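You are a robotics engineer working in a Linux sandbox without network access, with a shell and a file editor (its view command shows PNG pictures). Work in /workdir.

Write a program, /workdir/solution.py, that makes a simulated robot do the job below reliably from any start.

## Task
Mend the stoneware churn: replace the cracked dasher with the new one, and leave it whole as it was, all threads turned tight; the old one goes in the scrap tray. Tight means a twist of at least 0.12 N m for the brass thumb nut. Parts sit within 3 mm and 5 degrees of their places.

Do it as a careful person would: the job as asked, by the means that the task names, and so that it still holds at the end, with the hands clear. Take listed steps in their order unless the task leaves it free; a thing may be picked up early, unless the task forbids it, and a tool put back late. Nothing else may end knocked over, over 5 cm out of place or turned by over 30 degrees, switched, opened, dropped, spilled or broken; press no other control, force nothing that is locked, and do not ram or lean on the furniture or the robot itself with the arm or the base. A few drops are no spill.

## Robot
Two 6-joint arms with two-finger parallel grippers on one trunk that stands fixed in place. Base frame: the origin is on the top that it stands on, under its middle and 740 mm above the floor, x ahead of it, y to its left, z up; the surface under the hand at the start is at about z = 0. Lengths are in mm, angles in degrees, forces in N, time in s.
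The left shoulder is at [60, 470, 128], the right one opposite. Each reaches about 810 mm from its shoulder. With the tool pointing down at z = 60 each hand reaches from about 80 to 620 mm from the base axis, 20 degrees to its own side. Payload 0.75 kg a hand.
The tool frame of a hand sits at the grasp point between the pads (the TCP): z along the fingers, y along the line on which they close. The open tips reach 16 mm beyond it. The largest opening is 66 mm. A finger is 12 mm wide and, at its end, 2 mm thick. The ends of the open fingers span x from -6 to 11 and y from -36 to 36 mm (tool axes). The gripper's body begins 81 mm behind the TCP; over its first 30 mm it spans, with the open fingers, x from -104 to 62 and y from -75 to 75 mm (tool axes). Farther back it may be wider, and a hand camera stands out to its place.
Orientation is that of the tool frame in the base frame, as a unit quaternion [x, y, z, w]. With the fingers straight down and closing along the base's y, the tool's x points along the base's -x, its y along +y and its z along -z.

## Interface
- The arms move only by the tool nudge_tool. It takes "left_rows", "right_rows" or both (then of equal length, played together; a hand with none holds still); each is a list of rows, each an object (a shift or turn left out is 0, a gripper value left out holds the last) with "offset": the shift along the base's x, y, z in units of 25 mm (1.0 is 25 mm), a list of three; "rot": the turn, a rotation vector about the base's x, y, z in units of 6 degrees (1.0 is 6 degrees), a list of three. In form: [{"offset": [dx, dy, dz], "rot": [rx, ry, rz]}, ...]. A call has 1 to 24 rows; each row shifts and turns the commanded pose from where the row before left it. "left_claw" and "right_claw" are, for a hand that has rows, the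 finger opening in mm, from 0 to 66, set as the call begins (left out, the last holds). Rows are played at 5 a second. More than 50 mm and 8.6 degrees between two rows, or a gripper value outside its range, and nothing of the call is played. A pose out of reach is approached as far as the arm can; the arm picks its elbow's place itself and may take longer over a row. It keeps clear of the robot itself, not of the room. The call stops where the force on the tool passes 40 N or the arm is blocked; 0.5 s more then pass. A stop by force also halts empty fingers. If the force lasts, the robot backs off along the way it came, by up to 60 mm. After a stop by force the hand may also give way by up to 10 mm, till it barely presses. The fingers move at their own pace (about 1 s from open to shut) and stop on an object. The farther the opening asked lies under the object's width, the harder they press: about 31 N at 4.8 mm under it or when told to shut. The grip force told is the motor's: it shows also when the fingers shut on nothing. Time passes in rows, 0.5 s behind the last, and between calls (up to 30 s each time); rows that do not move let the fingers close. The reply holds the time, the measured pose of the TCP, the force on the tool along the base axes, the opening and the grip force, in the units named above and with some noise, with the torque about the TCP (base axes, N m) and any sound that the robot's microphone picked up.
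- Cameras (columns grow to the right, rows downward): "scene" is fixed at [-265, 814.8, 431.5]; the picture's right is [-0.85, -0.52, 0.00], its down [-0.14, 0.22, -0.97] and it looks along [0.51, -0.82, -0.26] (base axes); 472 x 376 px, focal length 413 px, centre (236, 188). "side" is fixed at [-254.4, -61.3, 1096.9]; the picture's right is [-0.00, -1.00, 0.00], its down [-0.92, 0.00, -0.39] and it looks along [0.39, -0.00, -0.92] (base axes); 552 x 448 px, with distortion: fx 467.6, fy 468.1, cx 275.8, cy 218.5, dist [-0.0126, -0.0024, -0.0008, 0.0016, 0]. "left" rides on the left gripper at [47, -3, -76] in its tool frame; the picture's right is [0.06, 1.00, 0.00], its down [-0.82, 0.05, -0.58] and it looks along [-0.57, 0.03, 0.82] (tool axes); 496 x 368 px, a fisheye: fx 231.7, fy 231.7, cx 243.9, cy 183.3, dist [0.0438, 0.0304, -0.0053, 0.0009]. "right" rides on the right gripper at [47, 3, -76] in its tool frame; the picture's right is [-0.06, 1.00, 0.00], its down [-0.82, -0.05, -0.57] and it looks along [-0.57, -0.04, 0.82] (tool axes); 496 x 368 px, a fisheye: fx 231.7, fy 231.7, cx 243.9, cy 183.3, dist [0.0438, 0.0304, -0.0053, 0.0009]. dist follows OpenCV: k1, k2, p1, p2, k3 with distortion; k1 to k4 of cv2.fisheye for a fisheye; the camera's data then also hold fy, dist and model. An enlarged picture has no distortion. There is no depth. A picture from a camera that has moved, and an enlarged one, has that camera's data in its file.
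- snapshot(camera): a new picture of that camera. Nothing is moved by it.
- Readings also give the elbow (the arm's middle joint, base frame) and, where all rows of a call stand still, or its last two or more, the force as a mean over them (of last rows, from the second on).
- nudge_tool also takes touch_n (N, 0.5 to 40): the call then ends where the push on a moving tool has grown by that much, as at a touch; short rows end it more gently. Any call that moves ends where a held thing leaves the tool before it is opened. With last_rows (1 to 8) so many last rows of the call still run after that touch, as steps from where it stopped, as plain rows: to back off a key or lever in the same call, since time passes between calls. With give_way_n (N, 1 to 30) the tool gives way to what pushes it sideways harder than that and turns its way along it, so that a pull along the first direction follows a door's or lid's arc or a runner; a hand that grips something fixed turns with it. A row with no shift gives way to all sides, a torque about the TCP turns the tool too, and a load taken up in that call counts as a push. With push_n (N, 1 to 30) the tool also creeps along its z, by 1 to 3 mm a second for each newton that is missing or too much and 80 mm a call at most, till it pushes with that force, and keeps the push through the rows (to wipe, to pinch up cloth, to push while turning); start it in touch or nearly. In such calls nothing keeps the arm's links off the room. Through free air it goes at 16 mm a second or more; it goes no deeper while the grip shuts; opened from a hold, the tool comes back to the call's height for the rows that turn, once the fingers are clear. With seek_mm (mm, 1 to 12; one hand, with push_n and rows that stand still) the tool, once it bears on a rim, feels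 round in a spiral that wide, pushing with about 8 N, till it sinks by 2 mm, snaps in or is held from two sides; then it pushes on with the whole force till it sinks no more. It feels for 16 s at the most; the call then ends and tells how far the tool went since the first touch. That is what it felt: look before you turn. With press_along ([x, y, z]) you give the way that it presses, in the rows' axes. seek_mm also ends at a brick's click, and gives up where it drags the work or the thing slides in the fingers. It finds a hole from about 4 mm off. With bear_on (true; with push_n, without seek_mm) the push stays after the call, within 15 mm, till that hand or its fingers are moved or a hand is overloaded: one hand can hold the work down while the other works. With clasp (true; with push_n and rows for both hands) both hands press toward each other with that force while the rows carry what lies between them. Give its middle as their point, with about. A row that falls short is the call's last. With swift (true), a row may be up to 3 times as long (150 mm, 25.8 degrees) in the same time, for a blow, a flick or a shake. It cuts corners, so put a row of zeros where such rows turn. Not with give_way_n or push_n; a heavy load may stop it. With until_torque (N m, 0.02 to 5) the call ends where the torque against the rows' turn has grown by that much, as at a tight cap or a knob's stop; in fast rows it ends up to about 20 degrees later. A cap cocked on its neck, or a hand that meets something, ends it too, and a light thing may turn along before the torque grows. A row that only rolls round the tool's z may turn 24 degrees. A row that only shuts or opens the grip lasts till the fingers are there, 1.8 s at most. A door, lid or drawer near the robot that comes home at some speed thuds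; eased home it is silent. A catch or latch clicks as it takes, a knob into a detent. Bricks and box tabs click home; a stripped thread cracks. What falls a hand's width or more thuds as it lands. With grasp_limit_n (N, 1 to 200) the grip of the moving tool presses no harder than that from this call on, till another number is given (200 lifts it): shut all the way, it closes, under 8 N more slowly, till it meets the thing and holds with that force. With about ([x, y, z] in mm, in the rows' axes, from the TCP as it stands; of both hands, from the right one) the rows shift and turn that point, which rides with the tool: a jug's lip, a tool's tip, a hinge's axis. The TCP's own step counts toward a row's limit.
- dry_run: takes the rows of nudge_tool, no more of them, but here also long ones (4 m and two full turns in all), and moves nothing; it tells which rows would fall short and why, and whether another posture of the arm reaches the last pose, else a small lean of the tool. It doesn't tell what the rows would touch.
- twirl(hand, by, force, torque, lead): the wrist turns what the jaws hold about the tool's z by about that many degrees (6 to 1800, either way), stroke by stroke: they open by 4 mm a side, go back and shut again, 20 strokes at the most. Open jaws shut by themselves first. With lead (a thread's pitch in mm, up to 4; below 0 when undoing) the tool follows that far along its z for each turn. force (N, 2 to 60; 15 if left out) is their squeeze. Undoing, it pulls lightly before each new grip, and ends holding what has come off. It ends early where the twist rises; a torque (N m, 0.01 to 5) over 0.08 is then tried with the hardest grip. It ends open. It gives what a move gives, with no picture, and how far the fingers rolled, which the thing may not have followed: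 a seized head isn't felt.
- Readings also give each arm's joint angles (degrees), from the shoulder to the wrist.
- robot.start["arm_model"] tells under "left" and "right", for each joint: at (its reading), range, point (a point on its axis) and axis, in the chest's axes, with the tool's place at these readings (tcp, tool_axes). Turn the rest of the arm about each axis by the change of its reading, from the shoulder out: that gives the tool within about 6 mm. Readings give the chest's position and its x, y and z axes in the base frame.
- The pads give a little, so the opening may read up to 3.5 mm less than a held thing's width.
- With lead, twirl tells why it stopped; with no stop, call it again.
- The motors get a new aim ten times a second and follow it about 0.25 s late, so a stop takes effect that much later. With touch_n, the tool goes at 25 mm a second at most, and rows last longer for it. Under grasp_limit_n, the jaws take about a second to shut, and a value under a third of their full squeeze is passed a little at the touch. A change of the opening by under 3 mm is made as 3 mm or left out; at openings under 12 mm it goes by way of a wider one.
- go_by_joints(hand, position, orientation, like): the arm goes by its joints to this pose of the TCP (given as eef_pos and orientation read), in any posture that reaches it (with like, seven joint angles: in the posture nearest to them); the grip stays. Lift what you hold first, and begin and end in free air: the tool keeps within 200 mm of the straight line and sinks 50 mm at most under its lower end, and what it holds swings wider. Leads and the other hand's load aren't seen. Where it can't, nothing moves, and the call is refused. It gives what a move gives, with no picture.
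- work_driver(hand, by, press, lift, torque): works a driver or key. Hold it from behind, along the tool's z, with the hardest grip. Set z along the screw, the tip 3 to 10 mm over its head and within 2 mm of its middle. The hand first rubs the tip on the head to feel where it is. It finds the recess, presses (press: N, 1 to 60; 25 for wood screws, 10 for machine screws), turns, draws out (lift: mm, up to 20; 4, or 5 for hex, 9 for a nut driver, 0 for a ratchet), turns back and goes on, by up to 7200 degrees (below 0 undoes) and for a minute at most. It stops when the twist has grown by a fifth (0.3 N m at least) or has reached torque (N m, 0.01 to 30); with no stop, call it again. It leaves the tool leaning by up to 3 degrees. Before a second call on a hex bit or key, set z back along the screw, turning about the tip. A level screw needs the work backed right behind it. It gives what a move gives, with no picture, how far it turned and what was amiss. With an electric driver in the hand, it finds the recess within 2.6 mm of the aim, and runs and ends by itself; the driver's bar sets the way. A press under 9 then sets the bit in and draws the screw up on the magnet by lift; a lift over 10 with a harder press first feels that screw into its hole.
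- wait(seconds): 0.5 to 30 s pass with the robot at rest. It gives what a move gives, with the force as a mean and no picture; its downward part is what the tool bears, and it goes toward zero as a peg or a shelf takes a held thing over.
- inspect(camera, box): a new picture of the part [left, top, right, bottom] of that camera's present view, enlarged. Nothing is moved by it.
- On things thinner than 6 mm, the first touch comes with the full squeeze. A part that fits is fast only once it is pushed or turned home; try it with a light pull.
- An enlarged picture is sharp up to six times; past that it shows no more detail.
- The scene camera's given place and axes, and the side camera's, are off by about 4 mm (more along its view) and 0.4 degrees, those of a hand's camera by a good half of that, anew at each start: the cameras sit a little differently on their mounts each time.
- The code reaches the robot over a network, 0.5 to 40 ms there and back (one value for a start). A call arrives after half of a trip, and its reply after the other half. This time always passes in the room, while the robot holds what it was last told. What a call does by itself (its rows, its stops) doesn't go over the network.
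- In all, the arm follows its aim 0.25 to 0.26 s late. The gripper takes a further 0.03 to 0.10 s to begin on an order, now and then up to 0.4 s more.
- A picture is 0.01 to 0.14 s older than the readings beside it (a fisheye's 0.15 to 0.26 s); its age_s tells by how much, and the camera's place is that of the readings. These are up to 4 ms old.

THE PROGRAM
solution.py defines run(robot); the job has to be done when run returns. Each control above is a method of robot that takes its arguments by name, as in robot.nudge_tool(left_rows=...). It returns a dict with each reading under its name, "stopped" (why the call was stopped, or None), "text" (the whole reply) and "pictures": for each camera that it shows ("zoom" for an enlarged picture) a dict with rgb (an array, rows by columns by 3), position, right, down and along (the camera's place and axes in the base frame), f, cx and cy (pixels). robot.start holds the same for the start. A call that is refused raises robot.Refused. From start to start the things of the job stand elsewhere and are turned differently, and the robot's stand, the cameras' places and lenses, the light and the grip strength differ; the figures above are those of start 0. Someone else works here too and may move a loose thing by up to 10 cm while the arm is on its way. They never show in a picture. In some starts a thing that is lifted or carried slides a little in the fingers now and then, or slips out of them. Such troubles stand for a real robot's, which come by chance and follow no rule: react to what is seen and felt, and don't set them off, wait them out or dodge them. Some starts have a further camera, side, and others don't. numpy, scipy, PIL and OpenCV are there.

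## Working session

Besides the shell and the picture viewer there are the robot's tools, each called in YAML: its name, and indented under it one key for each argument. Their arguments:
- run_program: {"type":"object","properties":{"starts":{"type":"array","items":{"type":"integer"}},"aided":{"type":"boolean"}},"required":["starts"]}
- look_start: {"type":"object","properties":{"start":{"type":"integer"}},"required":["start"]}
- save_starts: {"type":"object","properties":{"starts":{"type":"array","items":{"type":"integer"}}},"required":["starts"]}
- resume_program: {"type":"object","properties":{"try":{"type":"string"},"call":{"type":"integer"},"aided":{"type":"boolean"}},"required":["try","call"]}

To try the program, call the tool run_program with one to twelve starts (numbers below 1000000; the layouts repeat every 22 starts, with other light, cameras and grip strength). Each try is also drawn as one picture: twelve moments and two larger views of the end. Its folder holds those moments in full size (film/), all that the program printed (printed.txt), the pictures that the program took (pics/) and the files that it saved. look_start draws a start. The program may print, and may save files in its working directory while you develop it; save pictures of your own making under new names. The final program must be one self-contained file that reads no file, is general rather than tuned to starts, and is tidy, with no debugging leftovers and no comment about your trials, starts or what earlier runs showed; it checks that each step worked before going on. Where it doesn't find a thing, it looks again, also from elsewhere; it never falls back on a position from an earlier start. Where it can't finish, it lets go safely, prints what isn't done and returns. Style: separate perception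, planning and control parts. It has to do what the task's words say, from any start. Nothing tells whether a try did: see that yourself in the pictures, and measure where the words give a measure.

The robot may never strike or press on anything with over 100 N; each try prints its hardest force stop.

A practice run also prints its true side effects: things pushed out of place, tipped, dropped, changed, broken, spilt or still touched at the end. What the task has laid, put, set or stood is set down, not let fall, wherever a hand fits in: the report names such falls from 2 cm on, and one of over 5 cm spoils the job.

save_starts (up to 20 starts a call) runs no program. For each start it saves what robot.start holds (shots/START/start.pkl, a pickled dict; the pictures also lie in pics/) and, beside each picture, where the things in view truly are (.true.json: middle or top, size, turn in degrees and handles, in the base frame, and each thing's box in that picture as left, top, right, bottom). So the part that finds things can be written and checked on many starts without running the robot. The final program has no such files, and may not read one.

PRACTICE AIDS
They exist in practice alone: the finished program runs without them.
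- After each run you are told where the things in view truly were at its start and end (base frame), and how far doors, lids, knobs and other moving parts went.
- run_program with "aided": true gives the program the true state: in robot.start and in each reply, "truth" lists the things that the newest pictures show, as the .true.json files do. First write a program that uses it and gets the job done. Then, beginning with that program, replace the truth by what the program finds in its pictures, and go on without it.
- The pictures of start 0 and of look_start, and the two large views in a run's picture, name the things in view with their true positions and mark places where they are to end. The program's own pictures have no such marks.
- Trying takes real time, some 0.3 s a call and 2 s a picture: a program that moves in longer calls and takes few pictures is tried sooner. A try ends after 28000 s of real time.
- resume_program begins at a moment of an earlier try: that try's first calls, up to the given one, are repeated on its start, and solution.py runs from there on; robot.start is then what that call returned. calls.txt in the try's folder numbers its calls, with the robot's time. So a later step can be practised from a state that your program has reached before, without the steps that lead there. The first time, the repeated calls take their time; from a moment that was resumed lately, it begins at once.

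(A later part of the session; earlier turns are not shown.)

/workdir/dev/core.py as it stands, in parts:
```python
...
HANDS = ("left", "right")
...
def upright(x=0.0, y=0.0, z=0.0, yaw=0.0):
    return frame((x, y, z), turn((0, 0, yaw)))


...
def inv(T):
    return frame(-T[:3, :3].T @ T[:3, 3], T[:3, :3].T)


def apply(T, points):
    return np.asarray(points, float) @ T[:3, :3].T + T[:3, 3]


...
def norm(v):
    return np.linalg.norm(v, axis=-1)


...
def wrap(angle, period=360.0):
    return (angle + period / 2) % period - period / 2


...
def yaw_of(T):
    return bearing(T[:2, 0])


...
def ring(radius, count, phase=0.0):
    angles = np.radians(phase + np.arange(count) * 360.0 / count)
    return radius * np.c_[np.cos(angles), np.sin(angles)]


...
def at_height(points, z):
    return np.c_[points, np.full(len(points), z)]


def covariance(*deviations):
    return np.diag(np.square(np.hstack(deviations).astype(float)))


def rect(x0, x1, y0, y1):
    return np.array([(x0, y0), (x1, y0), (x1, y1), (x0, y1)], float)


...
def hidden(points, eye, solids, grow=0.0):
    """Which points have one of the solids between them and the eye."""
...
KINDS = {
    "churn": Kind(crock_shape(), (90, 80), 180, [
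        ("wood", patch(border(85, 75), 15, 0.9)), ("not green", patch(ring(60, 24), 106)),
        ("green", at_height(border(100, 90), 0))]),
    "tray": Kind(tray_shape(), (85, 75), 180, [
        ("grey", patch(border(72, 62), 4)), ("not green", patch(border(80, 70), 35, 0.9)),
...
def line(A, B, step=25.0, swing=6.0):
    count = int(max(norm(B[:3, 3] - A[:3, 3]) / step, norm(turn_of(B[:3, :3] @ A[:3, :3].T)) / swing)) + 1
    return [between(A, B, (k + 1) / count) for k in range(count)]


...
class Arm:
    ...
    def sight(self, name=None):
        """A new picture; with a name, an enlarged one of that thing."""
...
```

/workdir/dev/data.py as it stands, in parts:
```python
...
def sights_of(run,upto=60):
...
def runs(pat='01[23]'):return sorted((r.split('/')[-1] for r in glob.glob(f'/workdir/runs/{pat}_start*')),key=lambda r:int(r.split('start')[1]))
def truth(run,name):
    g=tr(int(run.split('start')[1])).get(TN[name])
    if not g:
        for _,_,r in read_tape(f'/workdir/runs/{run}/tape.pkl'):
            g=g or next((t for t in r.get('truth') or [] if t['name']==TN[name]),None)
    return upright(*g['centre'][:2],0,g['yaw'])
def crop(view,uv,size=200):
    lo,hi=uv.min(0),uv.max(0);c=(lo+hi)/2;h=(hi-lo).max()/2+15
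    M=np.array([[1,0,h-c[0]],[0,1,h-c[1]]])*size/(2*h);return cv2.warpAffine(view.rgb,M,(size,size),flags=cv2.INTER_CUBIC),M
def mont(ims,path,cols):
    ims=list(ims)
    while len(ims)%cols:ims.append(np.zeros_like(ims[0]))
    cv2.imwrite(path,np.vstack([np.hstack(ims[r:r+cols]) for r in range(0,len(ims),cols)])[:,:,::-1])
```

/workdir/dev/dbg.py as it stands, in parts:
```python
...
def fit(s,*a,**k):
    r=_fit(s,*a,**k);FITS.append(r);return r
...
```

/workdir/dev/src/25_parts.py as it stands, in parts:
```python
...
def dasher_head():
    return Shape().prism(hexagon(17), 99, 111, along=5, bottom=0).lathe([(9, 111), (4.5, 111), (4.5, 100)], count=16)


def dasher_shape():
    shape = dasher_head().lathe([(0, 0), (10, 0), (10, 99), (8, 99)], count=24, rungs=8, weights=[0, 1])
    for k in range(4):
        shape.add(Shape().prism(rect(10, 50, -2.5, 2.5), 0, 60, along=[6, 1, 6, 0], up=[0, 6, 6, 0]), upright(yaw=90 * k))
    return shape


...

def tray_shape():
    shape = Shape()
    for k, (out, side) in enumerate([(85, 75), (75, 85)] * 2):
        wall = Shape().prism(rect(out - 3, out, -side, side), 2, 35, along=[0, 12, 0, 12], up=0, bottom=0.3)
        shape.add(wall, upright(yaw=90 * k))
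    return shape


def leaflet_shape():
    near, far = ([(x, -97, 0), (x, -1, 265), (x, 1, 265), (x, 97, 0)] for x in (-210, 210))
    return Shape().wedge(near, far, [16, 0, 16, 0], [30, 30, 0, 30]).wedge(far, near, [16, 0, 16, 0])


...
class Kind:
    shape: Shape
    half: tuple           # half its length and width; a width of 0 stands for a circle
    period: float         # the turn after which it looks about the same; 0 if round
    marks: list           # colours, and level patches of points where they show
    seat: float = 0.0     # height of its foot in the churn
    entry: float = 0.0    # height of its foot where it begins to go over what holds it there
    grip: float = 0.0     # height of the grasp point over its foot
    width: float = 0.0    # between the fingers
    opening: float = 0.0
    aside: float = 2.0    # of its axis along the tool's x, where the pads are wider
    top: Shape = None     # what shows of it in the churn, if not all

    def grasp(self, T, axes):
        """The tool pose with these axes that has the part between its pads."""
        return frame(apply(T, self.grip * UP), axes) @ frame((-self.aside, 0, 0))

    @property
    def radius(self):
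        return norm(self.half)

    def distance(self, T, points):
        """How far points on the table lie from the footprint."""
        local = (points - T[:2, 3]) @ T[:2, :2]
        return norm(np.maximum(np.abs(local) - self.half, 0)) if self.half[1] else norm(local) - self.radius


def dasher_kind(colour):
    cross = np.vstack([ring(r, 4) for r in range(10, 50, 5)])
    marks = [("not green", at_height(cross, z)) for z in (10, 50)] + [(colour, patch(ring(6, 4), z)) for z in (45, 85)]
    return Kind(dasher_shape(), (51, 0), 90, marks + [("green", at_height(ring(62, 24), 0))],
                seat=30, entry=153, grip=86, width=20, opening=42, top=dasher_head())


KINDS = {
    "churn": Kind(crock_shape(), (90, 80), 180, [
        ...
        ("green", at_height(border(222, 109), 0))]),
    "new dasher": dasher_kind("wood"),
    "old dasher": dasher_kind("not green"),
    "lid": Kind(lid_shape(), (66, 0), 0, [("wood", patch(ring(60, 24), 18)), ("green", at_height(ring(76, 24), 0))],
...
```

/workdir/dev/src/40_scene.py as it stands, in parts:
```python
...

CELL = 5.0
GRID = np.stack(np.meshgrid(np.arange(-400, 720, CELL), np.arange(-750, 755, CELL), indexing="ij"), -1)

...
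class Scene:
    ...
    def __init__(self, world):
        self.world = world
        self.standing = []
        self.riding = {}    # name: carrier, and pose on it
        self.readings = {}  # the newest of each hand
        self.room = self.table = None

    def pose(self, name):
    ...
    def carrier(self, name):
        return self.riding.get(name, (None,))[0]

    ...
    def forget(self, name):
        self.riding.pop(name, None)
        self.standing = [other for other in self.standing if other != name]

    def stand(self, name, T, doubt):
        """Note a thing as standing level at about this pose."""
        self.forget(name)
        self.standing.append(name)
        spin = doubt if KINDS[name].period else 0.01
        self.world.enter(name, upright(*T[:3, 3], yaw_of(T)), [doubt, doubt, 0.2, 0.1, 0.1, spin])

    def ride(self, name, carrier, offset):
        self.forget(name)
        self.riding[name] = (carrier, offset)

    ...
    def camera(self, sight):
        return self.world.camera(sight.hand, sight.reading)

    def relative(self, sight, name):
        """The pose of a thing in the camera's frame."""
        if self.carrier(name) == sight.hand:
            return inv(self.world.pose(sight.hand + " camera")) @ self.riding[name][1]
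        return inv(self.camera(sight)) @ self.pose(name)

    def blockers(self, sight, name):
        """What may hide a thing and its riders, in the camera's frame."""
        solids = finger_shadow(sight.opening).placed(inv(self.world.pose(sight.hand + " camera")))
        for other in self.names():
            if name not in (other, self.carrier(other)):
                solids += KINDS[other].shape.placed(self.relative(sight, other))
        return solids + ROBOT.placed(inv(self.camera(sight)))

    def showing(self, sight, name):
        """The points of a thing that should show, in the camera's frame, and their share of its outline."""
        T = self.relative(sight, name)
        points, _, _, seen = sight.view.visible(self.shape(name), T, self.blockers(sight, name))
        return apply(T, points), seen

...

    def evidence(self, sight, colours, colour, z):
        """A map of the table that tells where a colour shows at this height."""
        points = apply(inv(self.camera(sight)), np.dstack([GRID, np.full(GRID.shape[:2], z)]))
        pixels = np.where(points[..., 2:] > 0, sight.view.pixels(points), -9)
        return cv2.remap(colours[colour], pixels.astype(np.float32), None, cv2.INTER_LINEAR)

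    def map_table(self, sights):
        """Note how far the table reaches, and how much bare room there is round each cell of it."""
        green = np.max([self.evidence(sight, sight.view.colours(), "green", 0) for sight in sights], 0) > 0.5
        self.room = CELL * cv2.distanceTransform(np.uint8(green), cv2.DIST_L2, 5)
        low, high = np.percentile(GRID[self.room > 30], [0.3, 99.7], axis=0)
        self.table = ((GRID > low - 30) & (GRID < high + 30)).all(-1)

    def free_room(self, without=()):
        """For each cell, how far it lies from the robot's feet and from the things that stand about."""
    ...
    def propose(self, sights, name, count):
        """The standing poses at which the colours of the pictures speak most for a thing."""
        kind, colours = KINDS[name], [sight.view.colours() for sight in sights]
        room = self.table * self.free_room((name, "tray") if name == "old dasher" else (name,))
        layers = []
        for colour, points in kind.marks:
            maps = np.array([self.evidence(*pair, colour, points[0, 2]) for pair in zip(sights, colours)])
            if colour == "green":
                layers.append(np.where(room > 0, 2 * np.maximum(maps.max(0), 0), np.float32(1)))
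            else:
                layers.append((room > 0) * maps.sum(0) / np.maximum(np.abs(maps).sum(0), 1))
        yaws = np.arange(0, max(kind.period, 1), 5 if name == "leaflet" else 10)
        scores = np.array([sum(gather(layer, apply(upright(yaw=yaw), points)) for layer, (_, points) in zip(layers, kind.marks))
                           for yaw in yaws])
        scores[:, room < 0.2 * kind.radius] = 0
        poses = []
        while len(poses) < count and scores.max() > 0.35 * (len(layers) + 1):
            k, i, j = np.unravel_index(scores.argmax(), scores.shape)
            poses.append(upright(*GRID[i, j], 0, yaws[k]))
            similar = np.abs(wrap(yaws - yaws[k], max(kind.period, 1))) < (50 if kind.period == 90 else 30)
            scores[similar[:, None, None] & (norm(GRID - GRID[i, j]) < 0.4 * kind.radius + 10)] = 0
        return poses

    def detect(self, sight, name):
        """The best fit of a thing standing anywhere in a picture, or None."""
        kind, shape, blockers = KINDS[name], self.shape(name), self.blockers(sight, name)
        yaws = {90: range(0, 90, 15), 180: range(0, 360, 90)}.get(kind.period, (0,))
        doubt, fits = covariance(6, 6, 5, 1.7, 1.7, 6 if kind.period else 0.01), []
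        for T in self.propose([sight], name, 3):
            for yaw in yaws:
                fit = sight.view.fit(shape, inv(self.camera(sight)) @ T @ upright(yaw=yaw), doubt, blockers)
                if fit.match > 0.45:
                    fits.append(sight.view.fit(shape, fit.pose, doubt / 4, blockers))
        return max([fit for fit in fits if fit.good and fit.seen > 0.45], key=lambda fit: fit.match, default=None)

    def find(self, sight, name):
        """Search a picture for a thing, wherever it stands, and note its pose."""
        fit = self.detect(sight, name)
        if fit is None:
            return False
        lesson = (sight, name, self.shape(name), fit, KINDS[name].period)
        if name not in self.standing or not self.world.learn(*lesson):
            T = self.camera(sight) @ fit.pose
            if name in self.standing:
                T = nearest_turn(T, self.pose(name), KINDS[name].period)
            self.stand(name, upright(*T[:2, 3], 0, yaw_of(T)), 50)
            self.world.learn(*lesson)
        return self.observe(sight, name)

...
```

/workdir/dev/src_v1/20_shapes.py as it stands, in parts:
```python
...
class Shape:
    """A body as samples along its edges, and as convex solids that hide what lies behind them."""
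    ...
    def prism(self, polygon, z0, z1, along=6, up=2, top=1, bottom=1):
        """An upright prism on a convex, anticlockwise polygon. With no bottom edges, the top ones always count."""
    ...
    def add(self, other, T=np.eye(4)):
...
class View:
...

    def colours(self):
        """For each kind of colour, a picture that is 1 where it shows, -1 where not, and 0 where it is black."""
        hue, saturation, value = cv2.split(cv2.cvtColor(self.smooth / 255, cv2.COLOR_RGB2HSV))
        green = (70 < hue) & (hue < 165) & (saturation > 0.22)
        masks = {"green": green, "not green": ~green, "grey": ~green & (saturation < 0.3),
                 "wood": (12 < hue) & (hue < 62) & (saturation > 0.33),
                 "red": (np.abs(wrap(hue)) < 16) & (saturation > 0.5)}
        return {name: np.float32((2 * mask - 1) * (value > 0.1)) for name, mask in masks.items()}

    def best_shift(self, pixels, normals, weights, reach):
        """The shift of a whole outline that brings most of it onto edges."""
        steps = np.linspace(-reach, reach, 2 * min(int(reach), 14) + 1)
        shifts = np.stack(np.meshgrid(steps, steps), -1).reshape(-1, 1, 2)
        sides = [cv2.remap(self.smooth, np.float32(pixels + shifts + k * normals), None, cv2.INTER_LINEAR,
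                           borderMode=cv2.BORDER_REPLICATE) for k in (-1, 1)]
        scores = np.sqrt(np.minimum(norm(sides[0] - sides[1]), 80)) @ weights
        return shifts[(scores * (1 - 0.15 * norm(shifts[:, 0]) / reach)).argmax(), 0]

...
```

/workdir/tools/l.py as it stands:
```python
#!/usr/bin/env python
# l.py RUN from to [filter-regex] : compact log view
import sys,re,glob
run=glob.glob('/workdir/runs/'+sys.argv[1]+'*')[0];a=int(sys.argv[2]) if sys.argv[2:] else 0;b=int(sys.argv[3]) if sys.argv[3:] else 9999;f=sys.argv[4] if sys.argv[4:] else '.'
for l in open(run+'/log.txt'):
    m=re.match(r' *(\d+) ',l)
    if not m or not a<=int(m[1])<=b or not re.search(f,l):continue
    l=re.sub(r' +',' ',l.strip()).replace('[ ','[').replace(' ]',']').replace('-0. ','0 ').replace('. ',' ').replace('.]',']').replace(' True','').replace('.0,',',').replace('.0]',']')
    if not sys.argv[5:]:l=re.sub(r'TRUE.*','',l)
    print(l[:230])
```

```bash
cd /workdir/dev; python - <<'E'
s=open('src/20_shapes.py').read()
old=s[s.index('    def colours(self):'):s.index('    def best_shift')]
new='''    def table_colours(self):
        """The shares of red and blue, against green, in the pixels that look like the table."""
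        hue, saturation, value = cv2.split(cv2.cvtColor(self.smooth / 255, cv2.COLOR_RGB2HSV))
        pixels = self.smooth[(55 < hue) & (hue < 170) & (saturation > 0.2) & (value > 0.15)]
        return pixels / pixels[:, 1:2]

    def colours(self, balance):
        """For each kind of colour, a picture that is 1 where it shows, -1 where not, and 0 where it is black."""
        hue, saturation, value = cv2.split(cv2.cvtColor(np.float32(self.smooth * balance / 255), cv2.COLOR_RGB2HSV))
        green = (68 < hue) & (hue < 150) & (saturation > 0.25)
        masks = {"green": green, "not green": ~green, "grey": saturation <= 0.25,
                 "wood": (12 < hue) & (hue < 62) & (saturation > 0.33),
                 "red": (np.abs(wrap(hue)) < 16) & (saturation > 0.5)}
        return {name: np.float32((2 * mask - 1) * (value > 0.1)) for name, mask in masks.items()}

'''
s=s.replace(old,new);open('src/20_shapes.py','w').write(s)
s=open('src/40_scene.py').read()
s=s.replace('''CELL = 5.0
''','''TABLE_GREEN = np.array([0.77, 1.0, 0.58])
CELL = 5.0
''')
s=s.replace('''        self.room = self.table = None
''','''        self.balance = {}   # for each camera, the gains that take out its colour cast
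        self.room = self.table = None
''')
s=s.replace('''        """Note how far the table reaches, and how much bare room there is round each cell of it."""
        green = np.max([self.evidence(sight, sight.view.colours(), "green", 0) for sight in sights], 0) > 0.5
''','''        """Note the table's colour, how far it reaches, and how much bare room there is round each cell of it."""
        for hand in HANDS:
            samples = np.vstack([sight.view.table_colours() for sight in sights if sight.hand == hand])
            self.balance[hand] = TABLE_GREEN / np.median(samples, 0)
        green = np.max([self.evidence(sight, self.colours(sight), "green", 0) for sight in sights], 0) > 0.5
''')
s=s.replace("[sight.view.colours() for sight in sights]","[self.colours(sight) for sight in sights]")
s=s.replace('''    def evidence(self''','''    def colours(self, sight):
        return sight.view.colours(self.balance[sight.hand])

    def evidence(self''')
open('src/40_scene.py','w').write(s)
s=open('src/25_parts.py').read()
old=s[s.index('def tray_shape'):s.index('def leaflet_shape')]
new='''def tray_shape():
    """Only its outside shows reliably, since it is of bright metal."""
    shape = Shape().prism(rect(-85, 85, -75, 75), 1, 35, along=14, up=0, bottom=0.3)
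    shape.solids = []
    for k, (out, side) in enumerate([(85, 75), (75, 85)] * 2):
        shape.add(Shape().prism(rect(out - 3, out, -side, side), 1, 35, along=0, up=0), upright(yaw=90 * k))
    return shape


'''
s=s.replace(old,new);open('src/25_parts.py','w').write(s)
E
python build.py dbg.py tape.py
cat > t_tray2.py <<'E'
from data import *
from ba2 import draw
ims=[]
for run in runs()+runs('019'):
    sc,S=sights_of(run,40);T=truth(run,'tray');sc.map_table(S)
    for n in('churn','leaflet'):
        try:sc.stand(n,truth(run,n),5)
        except Exception:pass
    P=sc.propose(S[:8],'tray',3);o='%s prop %s'%(run[9:],[np.round(norm((p-T)[:2,3])) for p in P])
    for s in S:
        sc.stand('tray',T,5);seen=sc.showing(s,'tray')[1];sc.forget('tray')
        f=sc.detect(s,'tray')
        if f:
            W=sc.camera(s)@f.pose;o+=' | %.2f/%.2f d%.0f y%.0f'%(f.match,f.seen,norm((W-T)[:2,3]),wrap(yaw_of(W)-yaw_of(T),180))
        elif seen>.6:o+=' | MISS %.2f'%seen
    print(o.replace('np.float64',''),flush=True)
E
export OMP_NUM_THREADS=1 OPENBLAS_NUM_THREADS=1; time python t_tray2.py
```

```text
0 prop [(18.0), (9.0), (18.0)] | 0.96/0.72 d36 y2 | 0.98/0.82 d23 y-1 | 0.97/0.86 d19 y-0
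1 prop [(30.0), (36.0), (25.0)] | 0.93/0.57 d21 y-0 | MISS 0.70 | 0.98/1.00 d36 y-0 | 0.96/1.00 d32 y0
2 prop [(37.0), (13.0), (29.0)] | 0.92/0.60 d13 y85 | 0.96/0.48 d49 y-90 | 0.75/0.53 d49 y7 | 0.98/0.52 d14 y-4 | 0.92/0.95 d13 y-4
3 prop [(7.0), (13.0), (13.0)] | 0.91/0.74 d4 y1 | 0.95/0.60 d18 y-2 | 0.78/0.66 d5 y1 | 0.98/1.00 d9 y2 | 0.95/1.00 d6 y1
4 prop [(17.0), (17.0), (17.0)] | 0.83/1.00 d15 y2 | 0.72/0.70 d19 y3 | 0.90/0.48 d24 y5 | 1.00/0.51 d25 y1 | 0.90/0.77 d28 y89 | 0.95/1.00 d27 y1
5 prop [(4.0), (10.0), (16.0)] | 0.90/0.76 d8 y1 | 0.90/0.71 d22 y-87 | 0.96/0.53 d8 y1 | 0.93/0.92 d5 y2 | 0.98/1.00 d6 y0
6 prop [(10.0), (8.0), (872.0)] | 0.88/0.57 d26 y2 | 0.68/0.63 d56 y2 | 0.91/1.00 d20 y3 | 0.97/1.00 d13 y3
7 prop [(29.0), (40.0), (35.0)] | 0.87/1.00 d37 y-2 | 0.95/1.00 d24 y-3
8 prop [(9.0), (10.0), (8.0)] | 0.96/0.75 d12 y-0 | 0.75/0.72 d44 y87 | 0.95/0.79 d9 y-0 | 0.88/0.81 d8 y90 | 0.94/0.98 d14 y0
9 prop [(10.0), (1.0), (17.0)] | 0.97/0.58 d11 y89 | 0.94/0.54 d35 y5 | 0.99/0.62 d4 y-1 | 0.91/1.00 d8 y-1
10 prop [(13.0), (11.0), (13.0)] | 0.88/0.58 d20 y3 | 0.83/0.54 d15 y2 | 0.97/0.61 d16 y3 | 0.84/0.88 d14 y3 | 0.85/0.85 d26 y3
11 prop [(4.0), (9.0), (19.0)] | 0.97/0.73 d14 y2 | 0.87/0.70 d4 y-2 | 0.97/0.54 d11 y2 | 0.93/1.00 d18 y2 | 0.95/1.00 d12 y2
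12 prop [(17.0), (35.0), (25.0)] | 0.89/0.63 d10 y-1 | 0.98/0.73 d16 y-1 | 0.71/0.95 d36 y86
15 prop [(29.0), (15.0), (33.0)] | 0.97/0.70 d30 y-2 | 0.96/0.65 d33 y-1 | 0.86/0.83 d27 y3
16 prop [(21.0), (22.0), (10.0)] | 0.88/0.73 d27 y0 | 0.80/0.79 d38 y-1 | 0.95/1.00 d21 y-1
17 prop [(30.0), (40.0), (38.0)] | 1.00/0.67 d31 y-1 | 0.92/0.59 d27 y0 | 0.90/0.81 d26 y4
18 prop [(28.0), (35.0), (28.0)] | 0.95/1.00 d16 y-3 | 0.98/0.57 d18 y-3 | 0.75/0.65 d72 y-86
19 prop [(34.0), (39.0), (43.0)] | 0.95/0.73 d23 y-1 | 0.96/0.63 d33 y89 | 0.85/0.89 d38 y-2
20 prop [(15.0), (18.0), (12.0)] | 0.96/0.55 d36 y-3 | MISS 0.91
21 prop [(18.0), (3.0), (5.0)] | 0.92/0.69 d4 y85 | 0.91/0.60 d23 y-2 | MISS 0.63 | 0.87/1.00 d18 y-4
2 prop [(24.0), (13.0), (34.0)] | 0.96/0.65 d16 y-4 | 0.95/0.56 d53 y90 | 0.83/0.96 d11 y85 | 0.98/0.69 d16 y-4 | 0.96/1.00 d35 y90 | 0.91/1.00 d15 y-4 | 1.00/0.68 d13 y-5 | 0.80/0.46 d3 y86 | MISS 1.00
4 prop [(21.0), (13.0), (17.0)] | 0.84/0.96 d15 y2 | 0.76/0.53 d20 y3 | 0.79/1.00 d19 y3 | 0.94/0.78 d26 y1 | 0.83/1.00 d32 y-90 | 0.89/0.51 d28 y-89 | 0.74/1.00 d37 y-86 | 0.96/1.00 d20 y1 | 0.88/0.83 d37 y0 | 0.95/0.52 d43 y-88 | MISS 0.70
real	1m42.926s
user	1m42.621s
sys	0m0.508s
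```

```bash
cd /workdir/dev; python - <<'E'
s=open('src/40_scene.py').read()
old=s[s.index('        doubt, fits = covariance(6'):s.index('    def find(self')]
new='''        doubt = covariance(6, 6, 5, 1.7, 1.7, 6 if kind.period else 0.01)

        def fits_near(guess):
            rough = [sight.view.fit(shape, guess @ upright(yaw=yaw), doubt, blockers) for yaw in yaws]
            fine = [sight.view.fit(shape, fit.pose, doubt / 4, blockers) for fit in rough if fit.match > 0.4]
            return [fit for fit in fine if fit.seen > 0.45]

        fits = [fit for T in self.propose([sight], name, 3) for fit in fits_near(inv(self.camera(sight)) @ T)]
        if fits:
            fits += fits_near(max(fits, key=lambda fit: fit.match).pose)
        return max([fit for fit in fits if fit.good], key=lambda fit: fit.match, default=None)

'''
s=s.replace(old,new);open('src/40_scene.py','w').write(s)
E
python build.py dbg.py tape.py
cat > t_tray2.py <<'E'
from data import *
from ba2 import draw
ims=[];name=sys.argv[1]
for run in runs()+runs('019'):
    if sys.argv[2:] and run.split('start')[1] not in sys.argv[2:]:continue
    sc,S=sights_of(run,44);T=truth(run,name);sc.map_table(S)
    for n in('stud','old dasher','lid','crank','nut'):sc.ride(n,'churn',upright(z=KINDS[n].seat))
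    for n in('churn','leaflet','tray'):
        if n==name:break
        try:sc.stand(n,truth(run,n),5)
        except Exception:pass
    P=sc.propose(S[:8],name,3);o='%s prop %s'%(run[9:],[round(norm((p-T)[:2,3])) for p in P])
    for s in S:
        sc.stand(name,T,5);seen=sc.showing(s,name)[1];uv=s.view.pixels(apply(sc.relative(s,name),KINDS[name].shape.edges[:,:3]));dist=norm(sc.relative(s,name)[:3,3]);sc.standing.remove(name)
        f=sc.detect(s,name)
        if f:
            W=sc.camera(s)@f.pose;o+=' |%.0f d%.0f y%.0f'%(100*f.match,norm((W-T)[:2,3]),wrap(yaw_of(W)-yaw_of(T),KINDS[name].period))
        elif seen>.7 and dist<480:
            o+=' |MISS %.2f'%seen;im,M=crop(s.view,uv,260);cv2.putText(im,run[9:],(3,16),0,.6,(255,255,0),2);ims.append(im)
            for p in sc.propose([s],name,3):
                q=s.view.pixels(apply(inv(sc.camera(s))@p,[(0,0,0),(0,0,KINDS[name].shape.edges[:,2].max())]))@M[:,:2].T+M[:,2];cv2.line(im,*map(tuple,q.astype(int)),(255,0,255),2)
    print(o,flush=True)
if ims:mont(ims,'/workdir/view/%s.png'%name[:3],6)
E
export OMP_NUM_THREADS=1 OPENBLAS_NUM_THREADS=1; python t_tray2.py tray > /tmp/a.txt & python t_tray2.py "new dasher" > /tmp/b.txt; wait; cat /tmp/a.txt /tmp/b.txt; python ../tools/m.py ../view/a.png 1 1 ../view/tra.png ../view/new.png
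```

```text
0 prop [18, 9, 18] |96 d36 y2 |98 d23 y-1 |99 d20 y-0
1 prop [30, 36, 25] |93 d21 y-0 |98 d36 y-0 |96 d32 y0
2 prop [37, 13, 29] |92 d13 y85 |98 d48 y90 |75 d49 y7 |98 d14 y-4 |92 d13 y-4
3 prop [7, 13, 13] |93 d4 y2 |95 d18 y-2 |81 d5 y1 |98 d9 y2 |96 d6 y1
4 prop [17, 17, 17] |84 d15 y2 |77 d25 y-88 |90 d24 y5 |100 d25 y1 |90 d28 y89 |96 d28 y1
5 prop [4, 10, 16] |95 d9 y1 |90 d22 y-87 |96 d8 y1 |93 d5 y2 |98 d6 y0
6 prop [10, 8, 872] |88 d26 y2 |68 d56 y2 |92 d21 y3 |97 d13 y3
7 prop [29, 40, 35] |98 d37 y-3 |97 d24 y-3
8 prop [9, 10, 8] |96 d12 y-0 |75 d44 y87 |95 d9 y-0 |88 d8 y90 |96 d14 y-0
9 prop [10, 1, 17] |97 d11 y89 |94 d35 y5 |99 d4 y-1 |98 d10 y-1
10 prop [13, 11, 13] |88 d21 y3 |87 d15 y-89 |97 d16 y3 |86 d14 y3 |85 d26 y3
11 prop [4, 9, 19] |97 d14 y2 |87 d4 y-2 |97 d11 y2 |93 d18 y2 |95 d12 y2
12 prop [17, 35, 25] |93 d9 y-1 |98 d16 y-1 |76 d34 y88
15 prop [29, 15, 33] |97 d30 y-2 |100 d31 y-2 |86 d27 y3
16 prop [21, 22, 10] |92 d25 y-1 |81 d38 y-1 |96 d21 y-1
17 prop [30, 40, 38] |100 d31 y-1 |93 d27 y-0 |90 d26 y4
18 prop [28, 35, 28] |98 d16 y-3 |98 d18 y-3 |86 d64 y-89
19 prop [34, 39, 43] |98 d23 y-1 |96 d33 y89 |85 d38 y-2
20 prop [15, 18, 12] |97 d36 y-3 |MISS 0.91
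21 prop [18, 3, 5] |92 d4 y85 |91 d23 y-2 |87 d18 y-4
2 prop [24, 13, 33] |96 d16 y-4 |95 d53 y89 |96 d16 y-4 |98 d16 y-4 |96 d35 y90 |91 d15 y-4 |100 d13 y-5 |80 d3 y86
4 prop [21, 13, 17] |84 d15 y2 |86 d20 y4 |79 d19 y3 |94 d26 y1 |83 d32 y-90 |92 d28 y-89 |80 d33 y4 |96 d20 y1 |88 d37 y0 |96 d43 y-88
0 prop [677, 707, 743] |81 d34 y1 |87 d18 y2 |90 d25 y2 |MISS 0.79
1 prop [799, 576, 759] |74 d36 y2 |70 d471 y13 |69 d32 y2 |74 d28 y3
2 prop [405, 93, 891] |73 d56 y2 |MISS 1.00
3 prop [260, 288, 657] |77 d35 y-1 |MISS 1.00 |MISS 0.91
4 prop [23, 965, 401] |76 d24 y3 |MISS 1.00 |94 d17 y2
5 prop [11, 826, 828] |82 d11 y2 |86 d10 y1 |89 d9 y1
6 prop [947, 916, 916] |79 d42 y-3 |MISS 1.00 |MISS 0.82
7 prop [834, 864, 28] |77 d55 y5 |MISS 1.00 |84 d20 y-2
8 prop [942, 966, 902] |90 d14 y1 |MISS 1.00 |84 d10 y-0
9 prop [777, 800, 29] |72 d29 y20 |89 d9 y-2 |80 d11 y-1
10 prop [17, 848, 834] |76 d18 y-0 |79 d13 y3 |73 d18 y3
11 prop [14, 923, 832] |72 d27 y-3 |84 d10 y2 |80 d15 y2
12 prop [12, 578, 886] |90 d17 y-0 |89 d21 y-1 |91 d15 y-0 |89 d10 y0 |79 d25 y-0
15 prop [775, 26, 770] |89 d24 y-3 |79 d35 y-1 |89 d34 y-3 |79 d18 y5 |72 d23 y7
16 prop [13, 757, 793] |78 d15 y1 |80 d22 y-0 |90 d26 y-1
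17 prop [661, 690, 674] |84 d26 y-1 |85 d32 y1
18 prop [952, 975, 971] |91 d23 y-2 |82 d973 y15 |70 d26 y-4 |MISS 1.00
19 prop [796, 827, 819] |72 d70 y-5 |MISS 1.00 |MISS 1.00 |72 d21 y-6 |76 d27 y-14
20 prop [791, 15, 27] |93 d13 y-3 |81 d34 y-0 |94 d14 y-3
21 prop [817, 743, 799] |91 d24 y-1 |84 d24 y-5 |88 d3 y-5
2 prop [977, 975, 1024] |84 d46 y1 |88 d16 y-4 |MISS 1.00 |MISS 1.00 |91 d9 y-4
4 prop [29, 662, 1023] |83 d16 y2 |MISS 1.00 |MISS 1.00 |91 d15 y2
```

View /workdir/view/a.png

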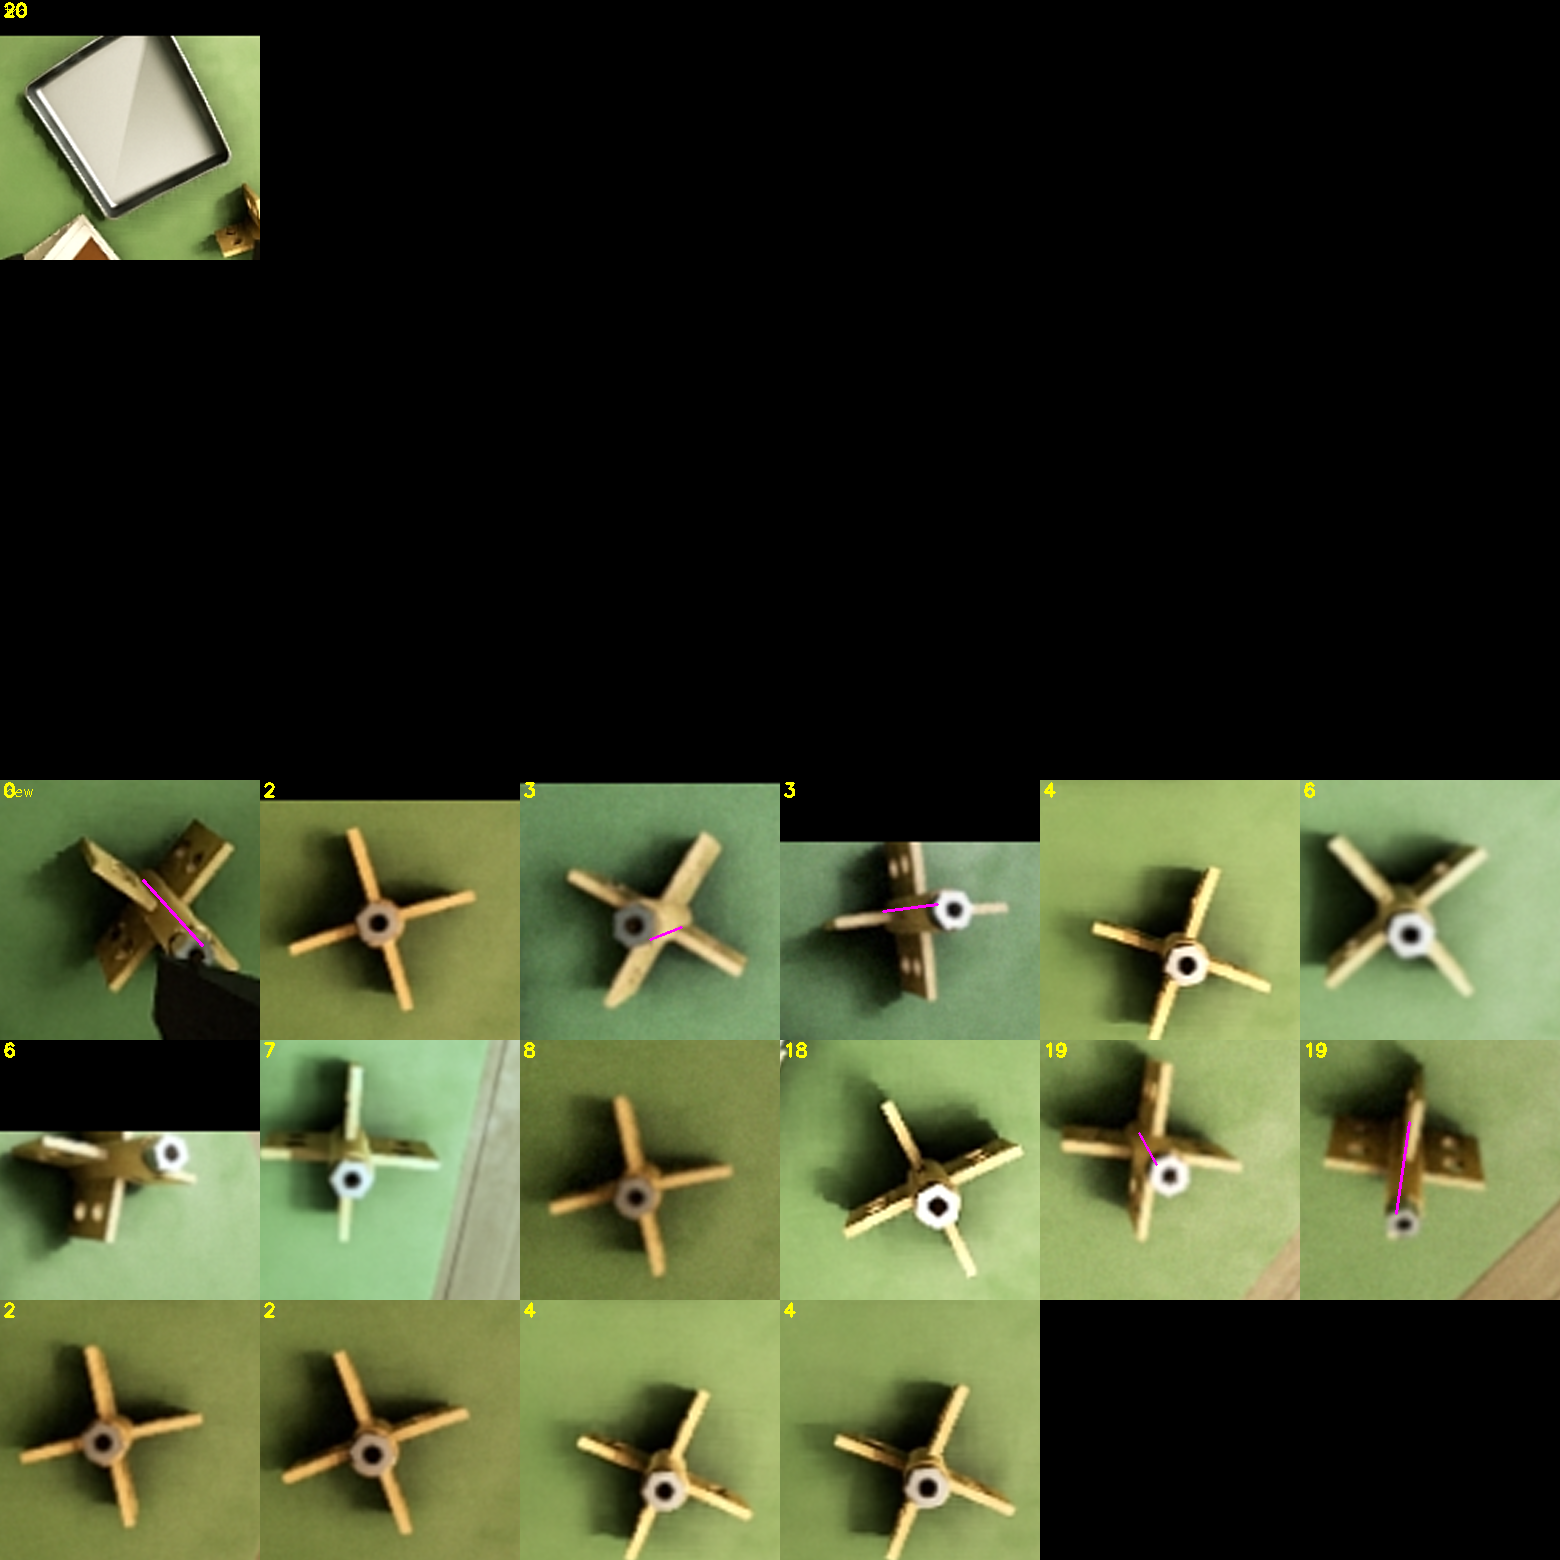

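```bash
cd /workdir/dev; python - <<'E'
s=open('src/40_scene.py').read()
old=s[s.index('    def evidence(self'):s.index('    def map_table')]
new='''    def bare_table(self, sight, name):
        """A map of where the picture should show the bare table, if it weren't for a thing."""
        cells, bare = GRID[::2, ::2], self.table[::2, ::2].copy()
        points = apply(inv(self.camera(sight)), at_height(cells[bare], 0))
        bare[bare] = ~hidden(points, np.zeros(3), self.blockers(sight, name, self.carrier(name)))
        return cv2.resize(cv2.erode(np.float32(bare), np.ones((3, 3))), GRID.shape[1::-1])

    def evidence(self, sight, layer, z=0.0, bare=None):
        """A layer of the picture, as a map at some height; it may be kept to where the bare table lies behind."""
        camera = self.camera(sight)
        points = apply(inv(camera), np.dstack([GRID, np.full(GRID.shape[:2], z)]))
        pixels = np.where(points[..., 2:] > 0, sight.view.pixels(points), -9)
        result = cv2.remap(layer, np.float32(pixels), None, cv2.INTER_LINEAR)
        if bare is not None:
            behind = camera[:2, 3] + (GRID - camera[:2, 3]) * camera[2, 3] / max(camera[2, 3] - z, 1)
            result *= cv2.remap(bare, np.float32((behind - GRID[0, 0])[..., ::-1] / CELL), None, cv2.INTER_LINEAR)
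        return result

'''
s=s.replace(old,new)
s=s.replace('''self.evidence(sight, self.colours(sight), "green", 0)''','''self.evidence(sight, self.colours(sight)["green"])''')
old=s[s.index('        kind, colours = KINDS[name], [self.colours'):s.index('        yaws = np.arange(0, max(kind.period')]
new='''        kind, layers = KINDS[name], []
        views = [(sight, self.colours(sight), self.bare_table(sight, name)) for sight in sights]
        room = self.table * self.free_room((name, "tray") if name == "old dasher" else (name,))
        for colour, points in kind.marks:
            maps = np.array([self.evidence(sight, colours[colour], points[0, 2], bare) for sight, colours, bare in views])
            if colour == "green":
                layers.append(np.where(np.abs(maps).max(0) > 0.5, 2 * np.maximum(maps.max(0), 0), np.float32(1)))
            else:
                maps = np.array([cv2.dilate(layer, np.ones((3, 3))) for layer in maps]) if kind.thin else maps
                layers.append(maps.sum(0) / np.maximum(np.abs(maps).sum(0), 1))
'''
s=s.replace(old,new)
s=s.replace("self.blockers(sight, name, self.carrier(name))","self.blockers(sight, name)")
open('src/40_scene.py','w').write(s)
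s=open('src/25_parts.py').read()
s=s.replace('''    top: Shape = None     # what shows of it in the churn, if not all
''','''    top: Shape = None     # what shows of it in the churn, if not all
    thin: bool = False    # whether its marks are narrower than a cell of the map
''')
old=s[s.index('def dasher_kind'):s.index('KINDS = {')]
new='''def dasher_kind():
    cross = np.vstack([ring(r, 4) for r in range(15, 50, 5)])
    marks = [("not green", at_height(points, z)) for points, z in ((cross, 10), (cross, 55), (ring(4, 4), 80), (ring(4, 4), 105))]
    return Kind(dasher_shape(), (51, 0), 90, marks + [("green", at_height(ring(62, 24), 0))],
                seat=30, entry=153, grip=86, width=20, opening=42, top=dasher_head(), thin=True)


'''
s=s.replace(old,new).replace('dasher_kind("wood")','dasher_kind()').replace('dasher_kind("not green")','dasher_kind()')
open('src/25_parts.py','w').write(s)
E
python build.py dbg.py tape.py
export OMP_NUM_THREADS=1 OPENBLAS_NUM_THREADS=1; python t_tray2.py churn > /tmp/a.txt & python t_tray2.py "new dasher" > /tmp/b.txt; wait; cat /tmp/a.txt /tmp/b.txt; python ../tools/m.py ../view/a.png 1 1 ../view/chu.png ../view/new.png
```

```text
0 prop [22, 18, 12] |68 d395 y-8 |88 d16 y1 |87 d17 y1 |78 d34 y-0
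1 prop [16, 13, 13] |68 d46 y-1 |84 d28 y0 |94 d37 y1 |73 d28 y1 |72 d30 y0
2 prop [32, 35, 21] |86 d28 y-1 |90 d24 y-5
3 prop [16, 11, 6] |92 d14 y-2 |89 d8 y1
4 prop [7, 27, 7] |75 d3 y4 |83 d20 y1
5 prop [8, 12, 7] |89 d17 y1 |94 d16 y2 |85 d9 y2 |84 d13 y1
6 prop [12, 8, 21] |81 d22 y-4 |77 d24 y-3 |86 d11 y3
7 prop [32, 32, 22] |71 d38 y2 |83 d26 y2 |83 d29 y3 |83 d30 y2 |80 d30 y2 |69 d49 y1
8 prop [5, 10, 17] |86 d11 y1 |94 d11 y1 |91 d9 y0
9 prop [10, 10, 25] |85 d52 y5 |90 d16 y5 |92 d28 y5 |84 d10 y-2
10 prop [12, 9, 16] |90 d14 y1 |78 d14 y1 |92 d13 y1
11 prop [11, 11, 4] |69 d18 y-1 |86 d12 y-1 |85 d18 y-2 |85 d10 y-1
12 prop [10, 14, 8] |82 d14 y-1 |94 d7 y1
15 prop [17, 12, 30] |86 d10 y2 |83 d14 y2 |90 d17 y2
16 prop [11, 22, 9] |88 d16 y0 |82 d9 y2 |75 d32 y-2
17 prop [24, 29, 17] |71 d43 y-0 |82 d33 y2 |74 d31 y2
18 prop [15, 15, 15] |96 d7 y-2 |92 d24 y0 |85 d25 y0
19 prop [12, 12, 4] |86 d18 y-2 |96 d14 y-2 |88 d19 y-1 |85 d22 y-2
20 prop [22, 28, 30] |88 d22 y0 |82 d21 y1
21 prop [4, 5, 8] |91 d15 y-1 |73 d18 y-1 |97 d17 y-0 |89 d8 y-4
2 prop [26, 30, 6] |84 d27 y-1 |81 d40 y-5 |91 d23 y-5 |85 d28 y-1 |87 d13 y-5 |91 d11 y-5 |78 d24 y0 |87 d23 y1 |85 d24 y1 |79 d24 y0
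4 prop [11, 6, 4] |80 d2 y4 |79 d22 y2 |85 d24 y2 |81 d7 y5 |90 d13 y2 |83 d19 y3 |80 d19 y2 |84 d19 y1 |88 d18 y2
0 prop [14, 45, 259] |74 d39 y1 |87 d18 y2 |90 d25 y2 |MISS 0.79
1 prop [34, 101, 60] |74 d36 y2 |90 d32 y1 |87 d24 y1
2 prop [4, 422, 453] |95 d8 y-4 |88 d14 y-5
3 prop [6, 37, 26] |75 d38 y-2 |86 d7 y1 |90 d4 y1
4 prop [15, 29, 978] |70 d34 y3 |79 d27 y2
5 prop [8, 474, 38] |73 d13 y-2 |86 d10 y1 |88 d9 y1
6 prop [116, 97, 10] |77 d41 y-3 |MISS 1.00 |82 d18 y2
7 prop [25, 525, 539] |76 d46 y5 |89 d28 y-2 |84 d20 y-2
8 prop [6, 30, 25] |87 d14 y0 |85 d10 y-0
9 prop [17, 36, 88] |76 d28 y2 |89 d9 y-2 |80 d11 y-1
10 prop [13, 42, 494] |77 d18 y-0 |81 d13 y3 |75 d18 y3
11 prop [9, 41, 34] |83 d13 y1 |84 d10 y2 |80 d14 y2
12 prop [9, 37, 23] |76 d18 y-1 |90 d17 y-0 |90 d23 y-1 |89 d16 y-0 |92 d10 y1 |76 d13 y5
15 prop [29, 20, 10] |89 d24 y-3 |78 d35 y-1 |72 d27 y1 |83 d19 y2
16 prop [11, 24, 230] |81 d16 y1 |80 d22 y-0
17 prop [32, 29, 539] |83 d27 y-0 |84 d33 y1
18 prop [930, 5, 928] |85 d24 y-2 |89 d26 y-3 |93 d16 y-3
19 prop [419, 6, 418] |74 d59 y-10 |72 d19 y-2 |76 d23 y-2 |70 d31 y-7
20 prop [4, 34, 36] |93 d14 y-3 |92 d35 y-3 |93 d15 y-3
21 prop [18, 17, 202] |92 d24 y-1 |83 d24 y-5 |88 d3 y-5
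2 prop [4, 566, 538] |MISS 1.00 |90 d13 y-4 |81 d13 y-4 |90 d10 y-4
4 prop [17, 24, 698] |83 d16 y2 |95 d29 y2 |91 d27 y2 |90 d15 y2[ WARN:0@0.009] global loadsave.cpp:275 findDecoder imread_('../view/chu.png'): can't open/read file: check file path/integrity
Traceback (most recent call last):
  File "/workdir/dev/../tools/m.py", line 7, in <module>
    im=cv2.resize(im,None,fx=sc,fy=sc,interpolation=cv2.INTER_AREA if sc<1 else cv2.INTER_CUBIC)
cv2.error: OpenCV(4.12.0) /io/opencv/modules/imgproc/src/resize.cpp:4208: error: (-215:Assertion failed) !ssize.empty() in function 'resize'
```

```bash
cd /workdir/dev; python ../tools/l.py 019_start4 28 400 'observe churn' 1 | sed 's/# observe churn//; s/z\[0, 153\]//; s/tilt 0//; s/t0.0//' | cut -c1-130
```

```text
31  m 0.83 s 0.93 <[184.9 -12.4 -0]|-118 > d [-1.9 1.3 0 0 0 2] TRUE(30) [189, -11]  yaw -119.0 
33  m 0.85 s 0.87 <[184.4 -12.5 -0]|-118 > d [0.4 -0.4 0 0 0 -0.4] TRUE(32) [189, -11]  yaw -119.0 
35  m 0.87 s 0.91 <[184.5 -12.7 -0]|-118 t0.1> d [0.1 0.2 0 0 0 -0.1] TRUE(34) [189, -11]  yaw -119.0 
37  m 0.90 s 0.82 <[184.1 -12.7 -0]|-119 t0.1> d [0.2 -0.4 0 0 0 -0.2] TRUE(36) [189, -11]  yaw -119.0 
46  m 0.85 s 0.73 <[184.1 -12.5 -0]|-119 t0.1> d [-0.1 -0.1 0 0 0 -0.5] TRUE(45) [189, -11]  yaw -118.0 
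55  m 0.86 s 0.72 <[183.7 -12.4 -0]|-119 t0.1> d [0.1 -0.4 0 0 0 -0.1] TRUE(54) [188, -11]  yaw -118.0 
61  m 0.84 s 0.72 <[183.5 -12.7 -0]|-119 t0.1> d [0.3 -0.1 0 0 0 0.1] TRUE(60) [188, -11]  yaw -118.0 
68  m 0.82 s 0.70 <[181.7 -12.3 -0]|-118 t0.1> d [0.5 -1.7 0 0 0 0.9] TRUE(67) [186, -11]  yaw -117.0 
77  m 0.83 s 0.73 <[181 -12.9 -0]|-118 t0.1> d [0.9 -0.3 0 0 0 0.5] TRUE(76) [185, -12]  yaw -116.0 
83  m 0.83 s 0.73 <[178.6 -14.3 -0]|-116 t0.1> d [2.3 -1.5 0 0 0 1.5] TRUE(82) [183, -13]  yaw -115.0 
92  m 0.84 s 0.75 <[178.6 -14.2 -0]|-116 t0.1> d [0 0 0 0 0 -0.1] TRUE(91) [182, -13]  yaw -115.0 
113  m 0.82 s 0.87 <[177 -14.3 -0]|-115 t0.1> d [1.8 -1 0 0 0 1.3] TRUE(112) [180, -15]  yaw -113.0 
135  m 0.90 s 0.87 <[176.7 -13.6 -0]|-115 t0.1> d [0.1 -0.2 0 0 0 0.1] TRUE(134) [180, -15]  yaw -113.0 
161  m 0.76 s 0.80 <[176.8 -13.6 -0]|-115 t0.1> d [-0.1 0.1 0 0 0 0.1] TRUE(160) [180, -15]  yaw -113.0 
```

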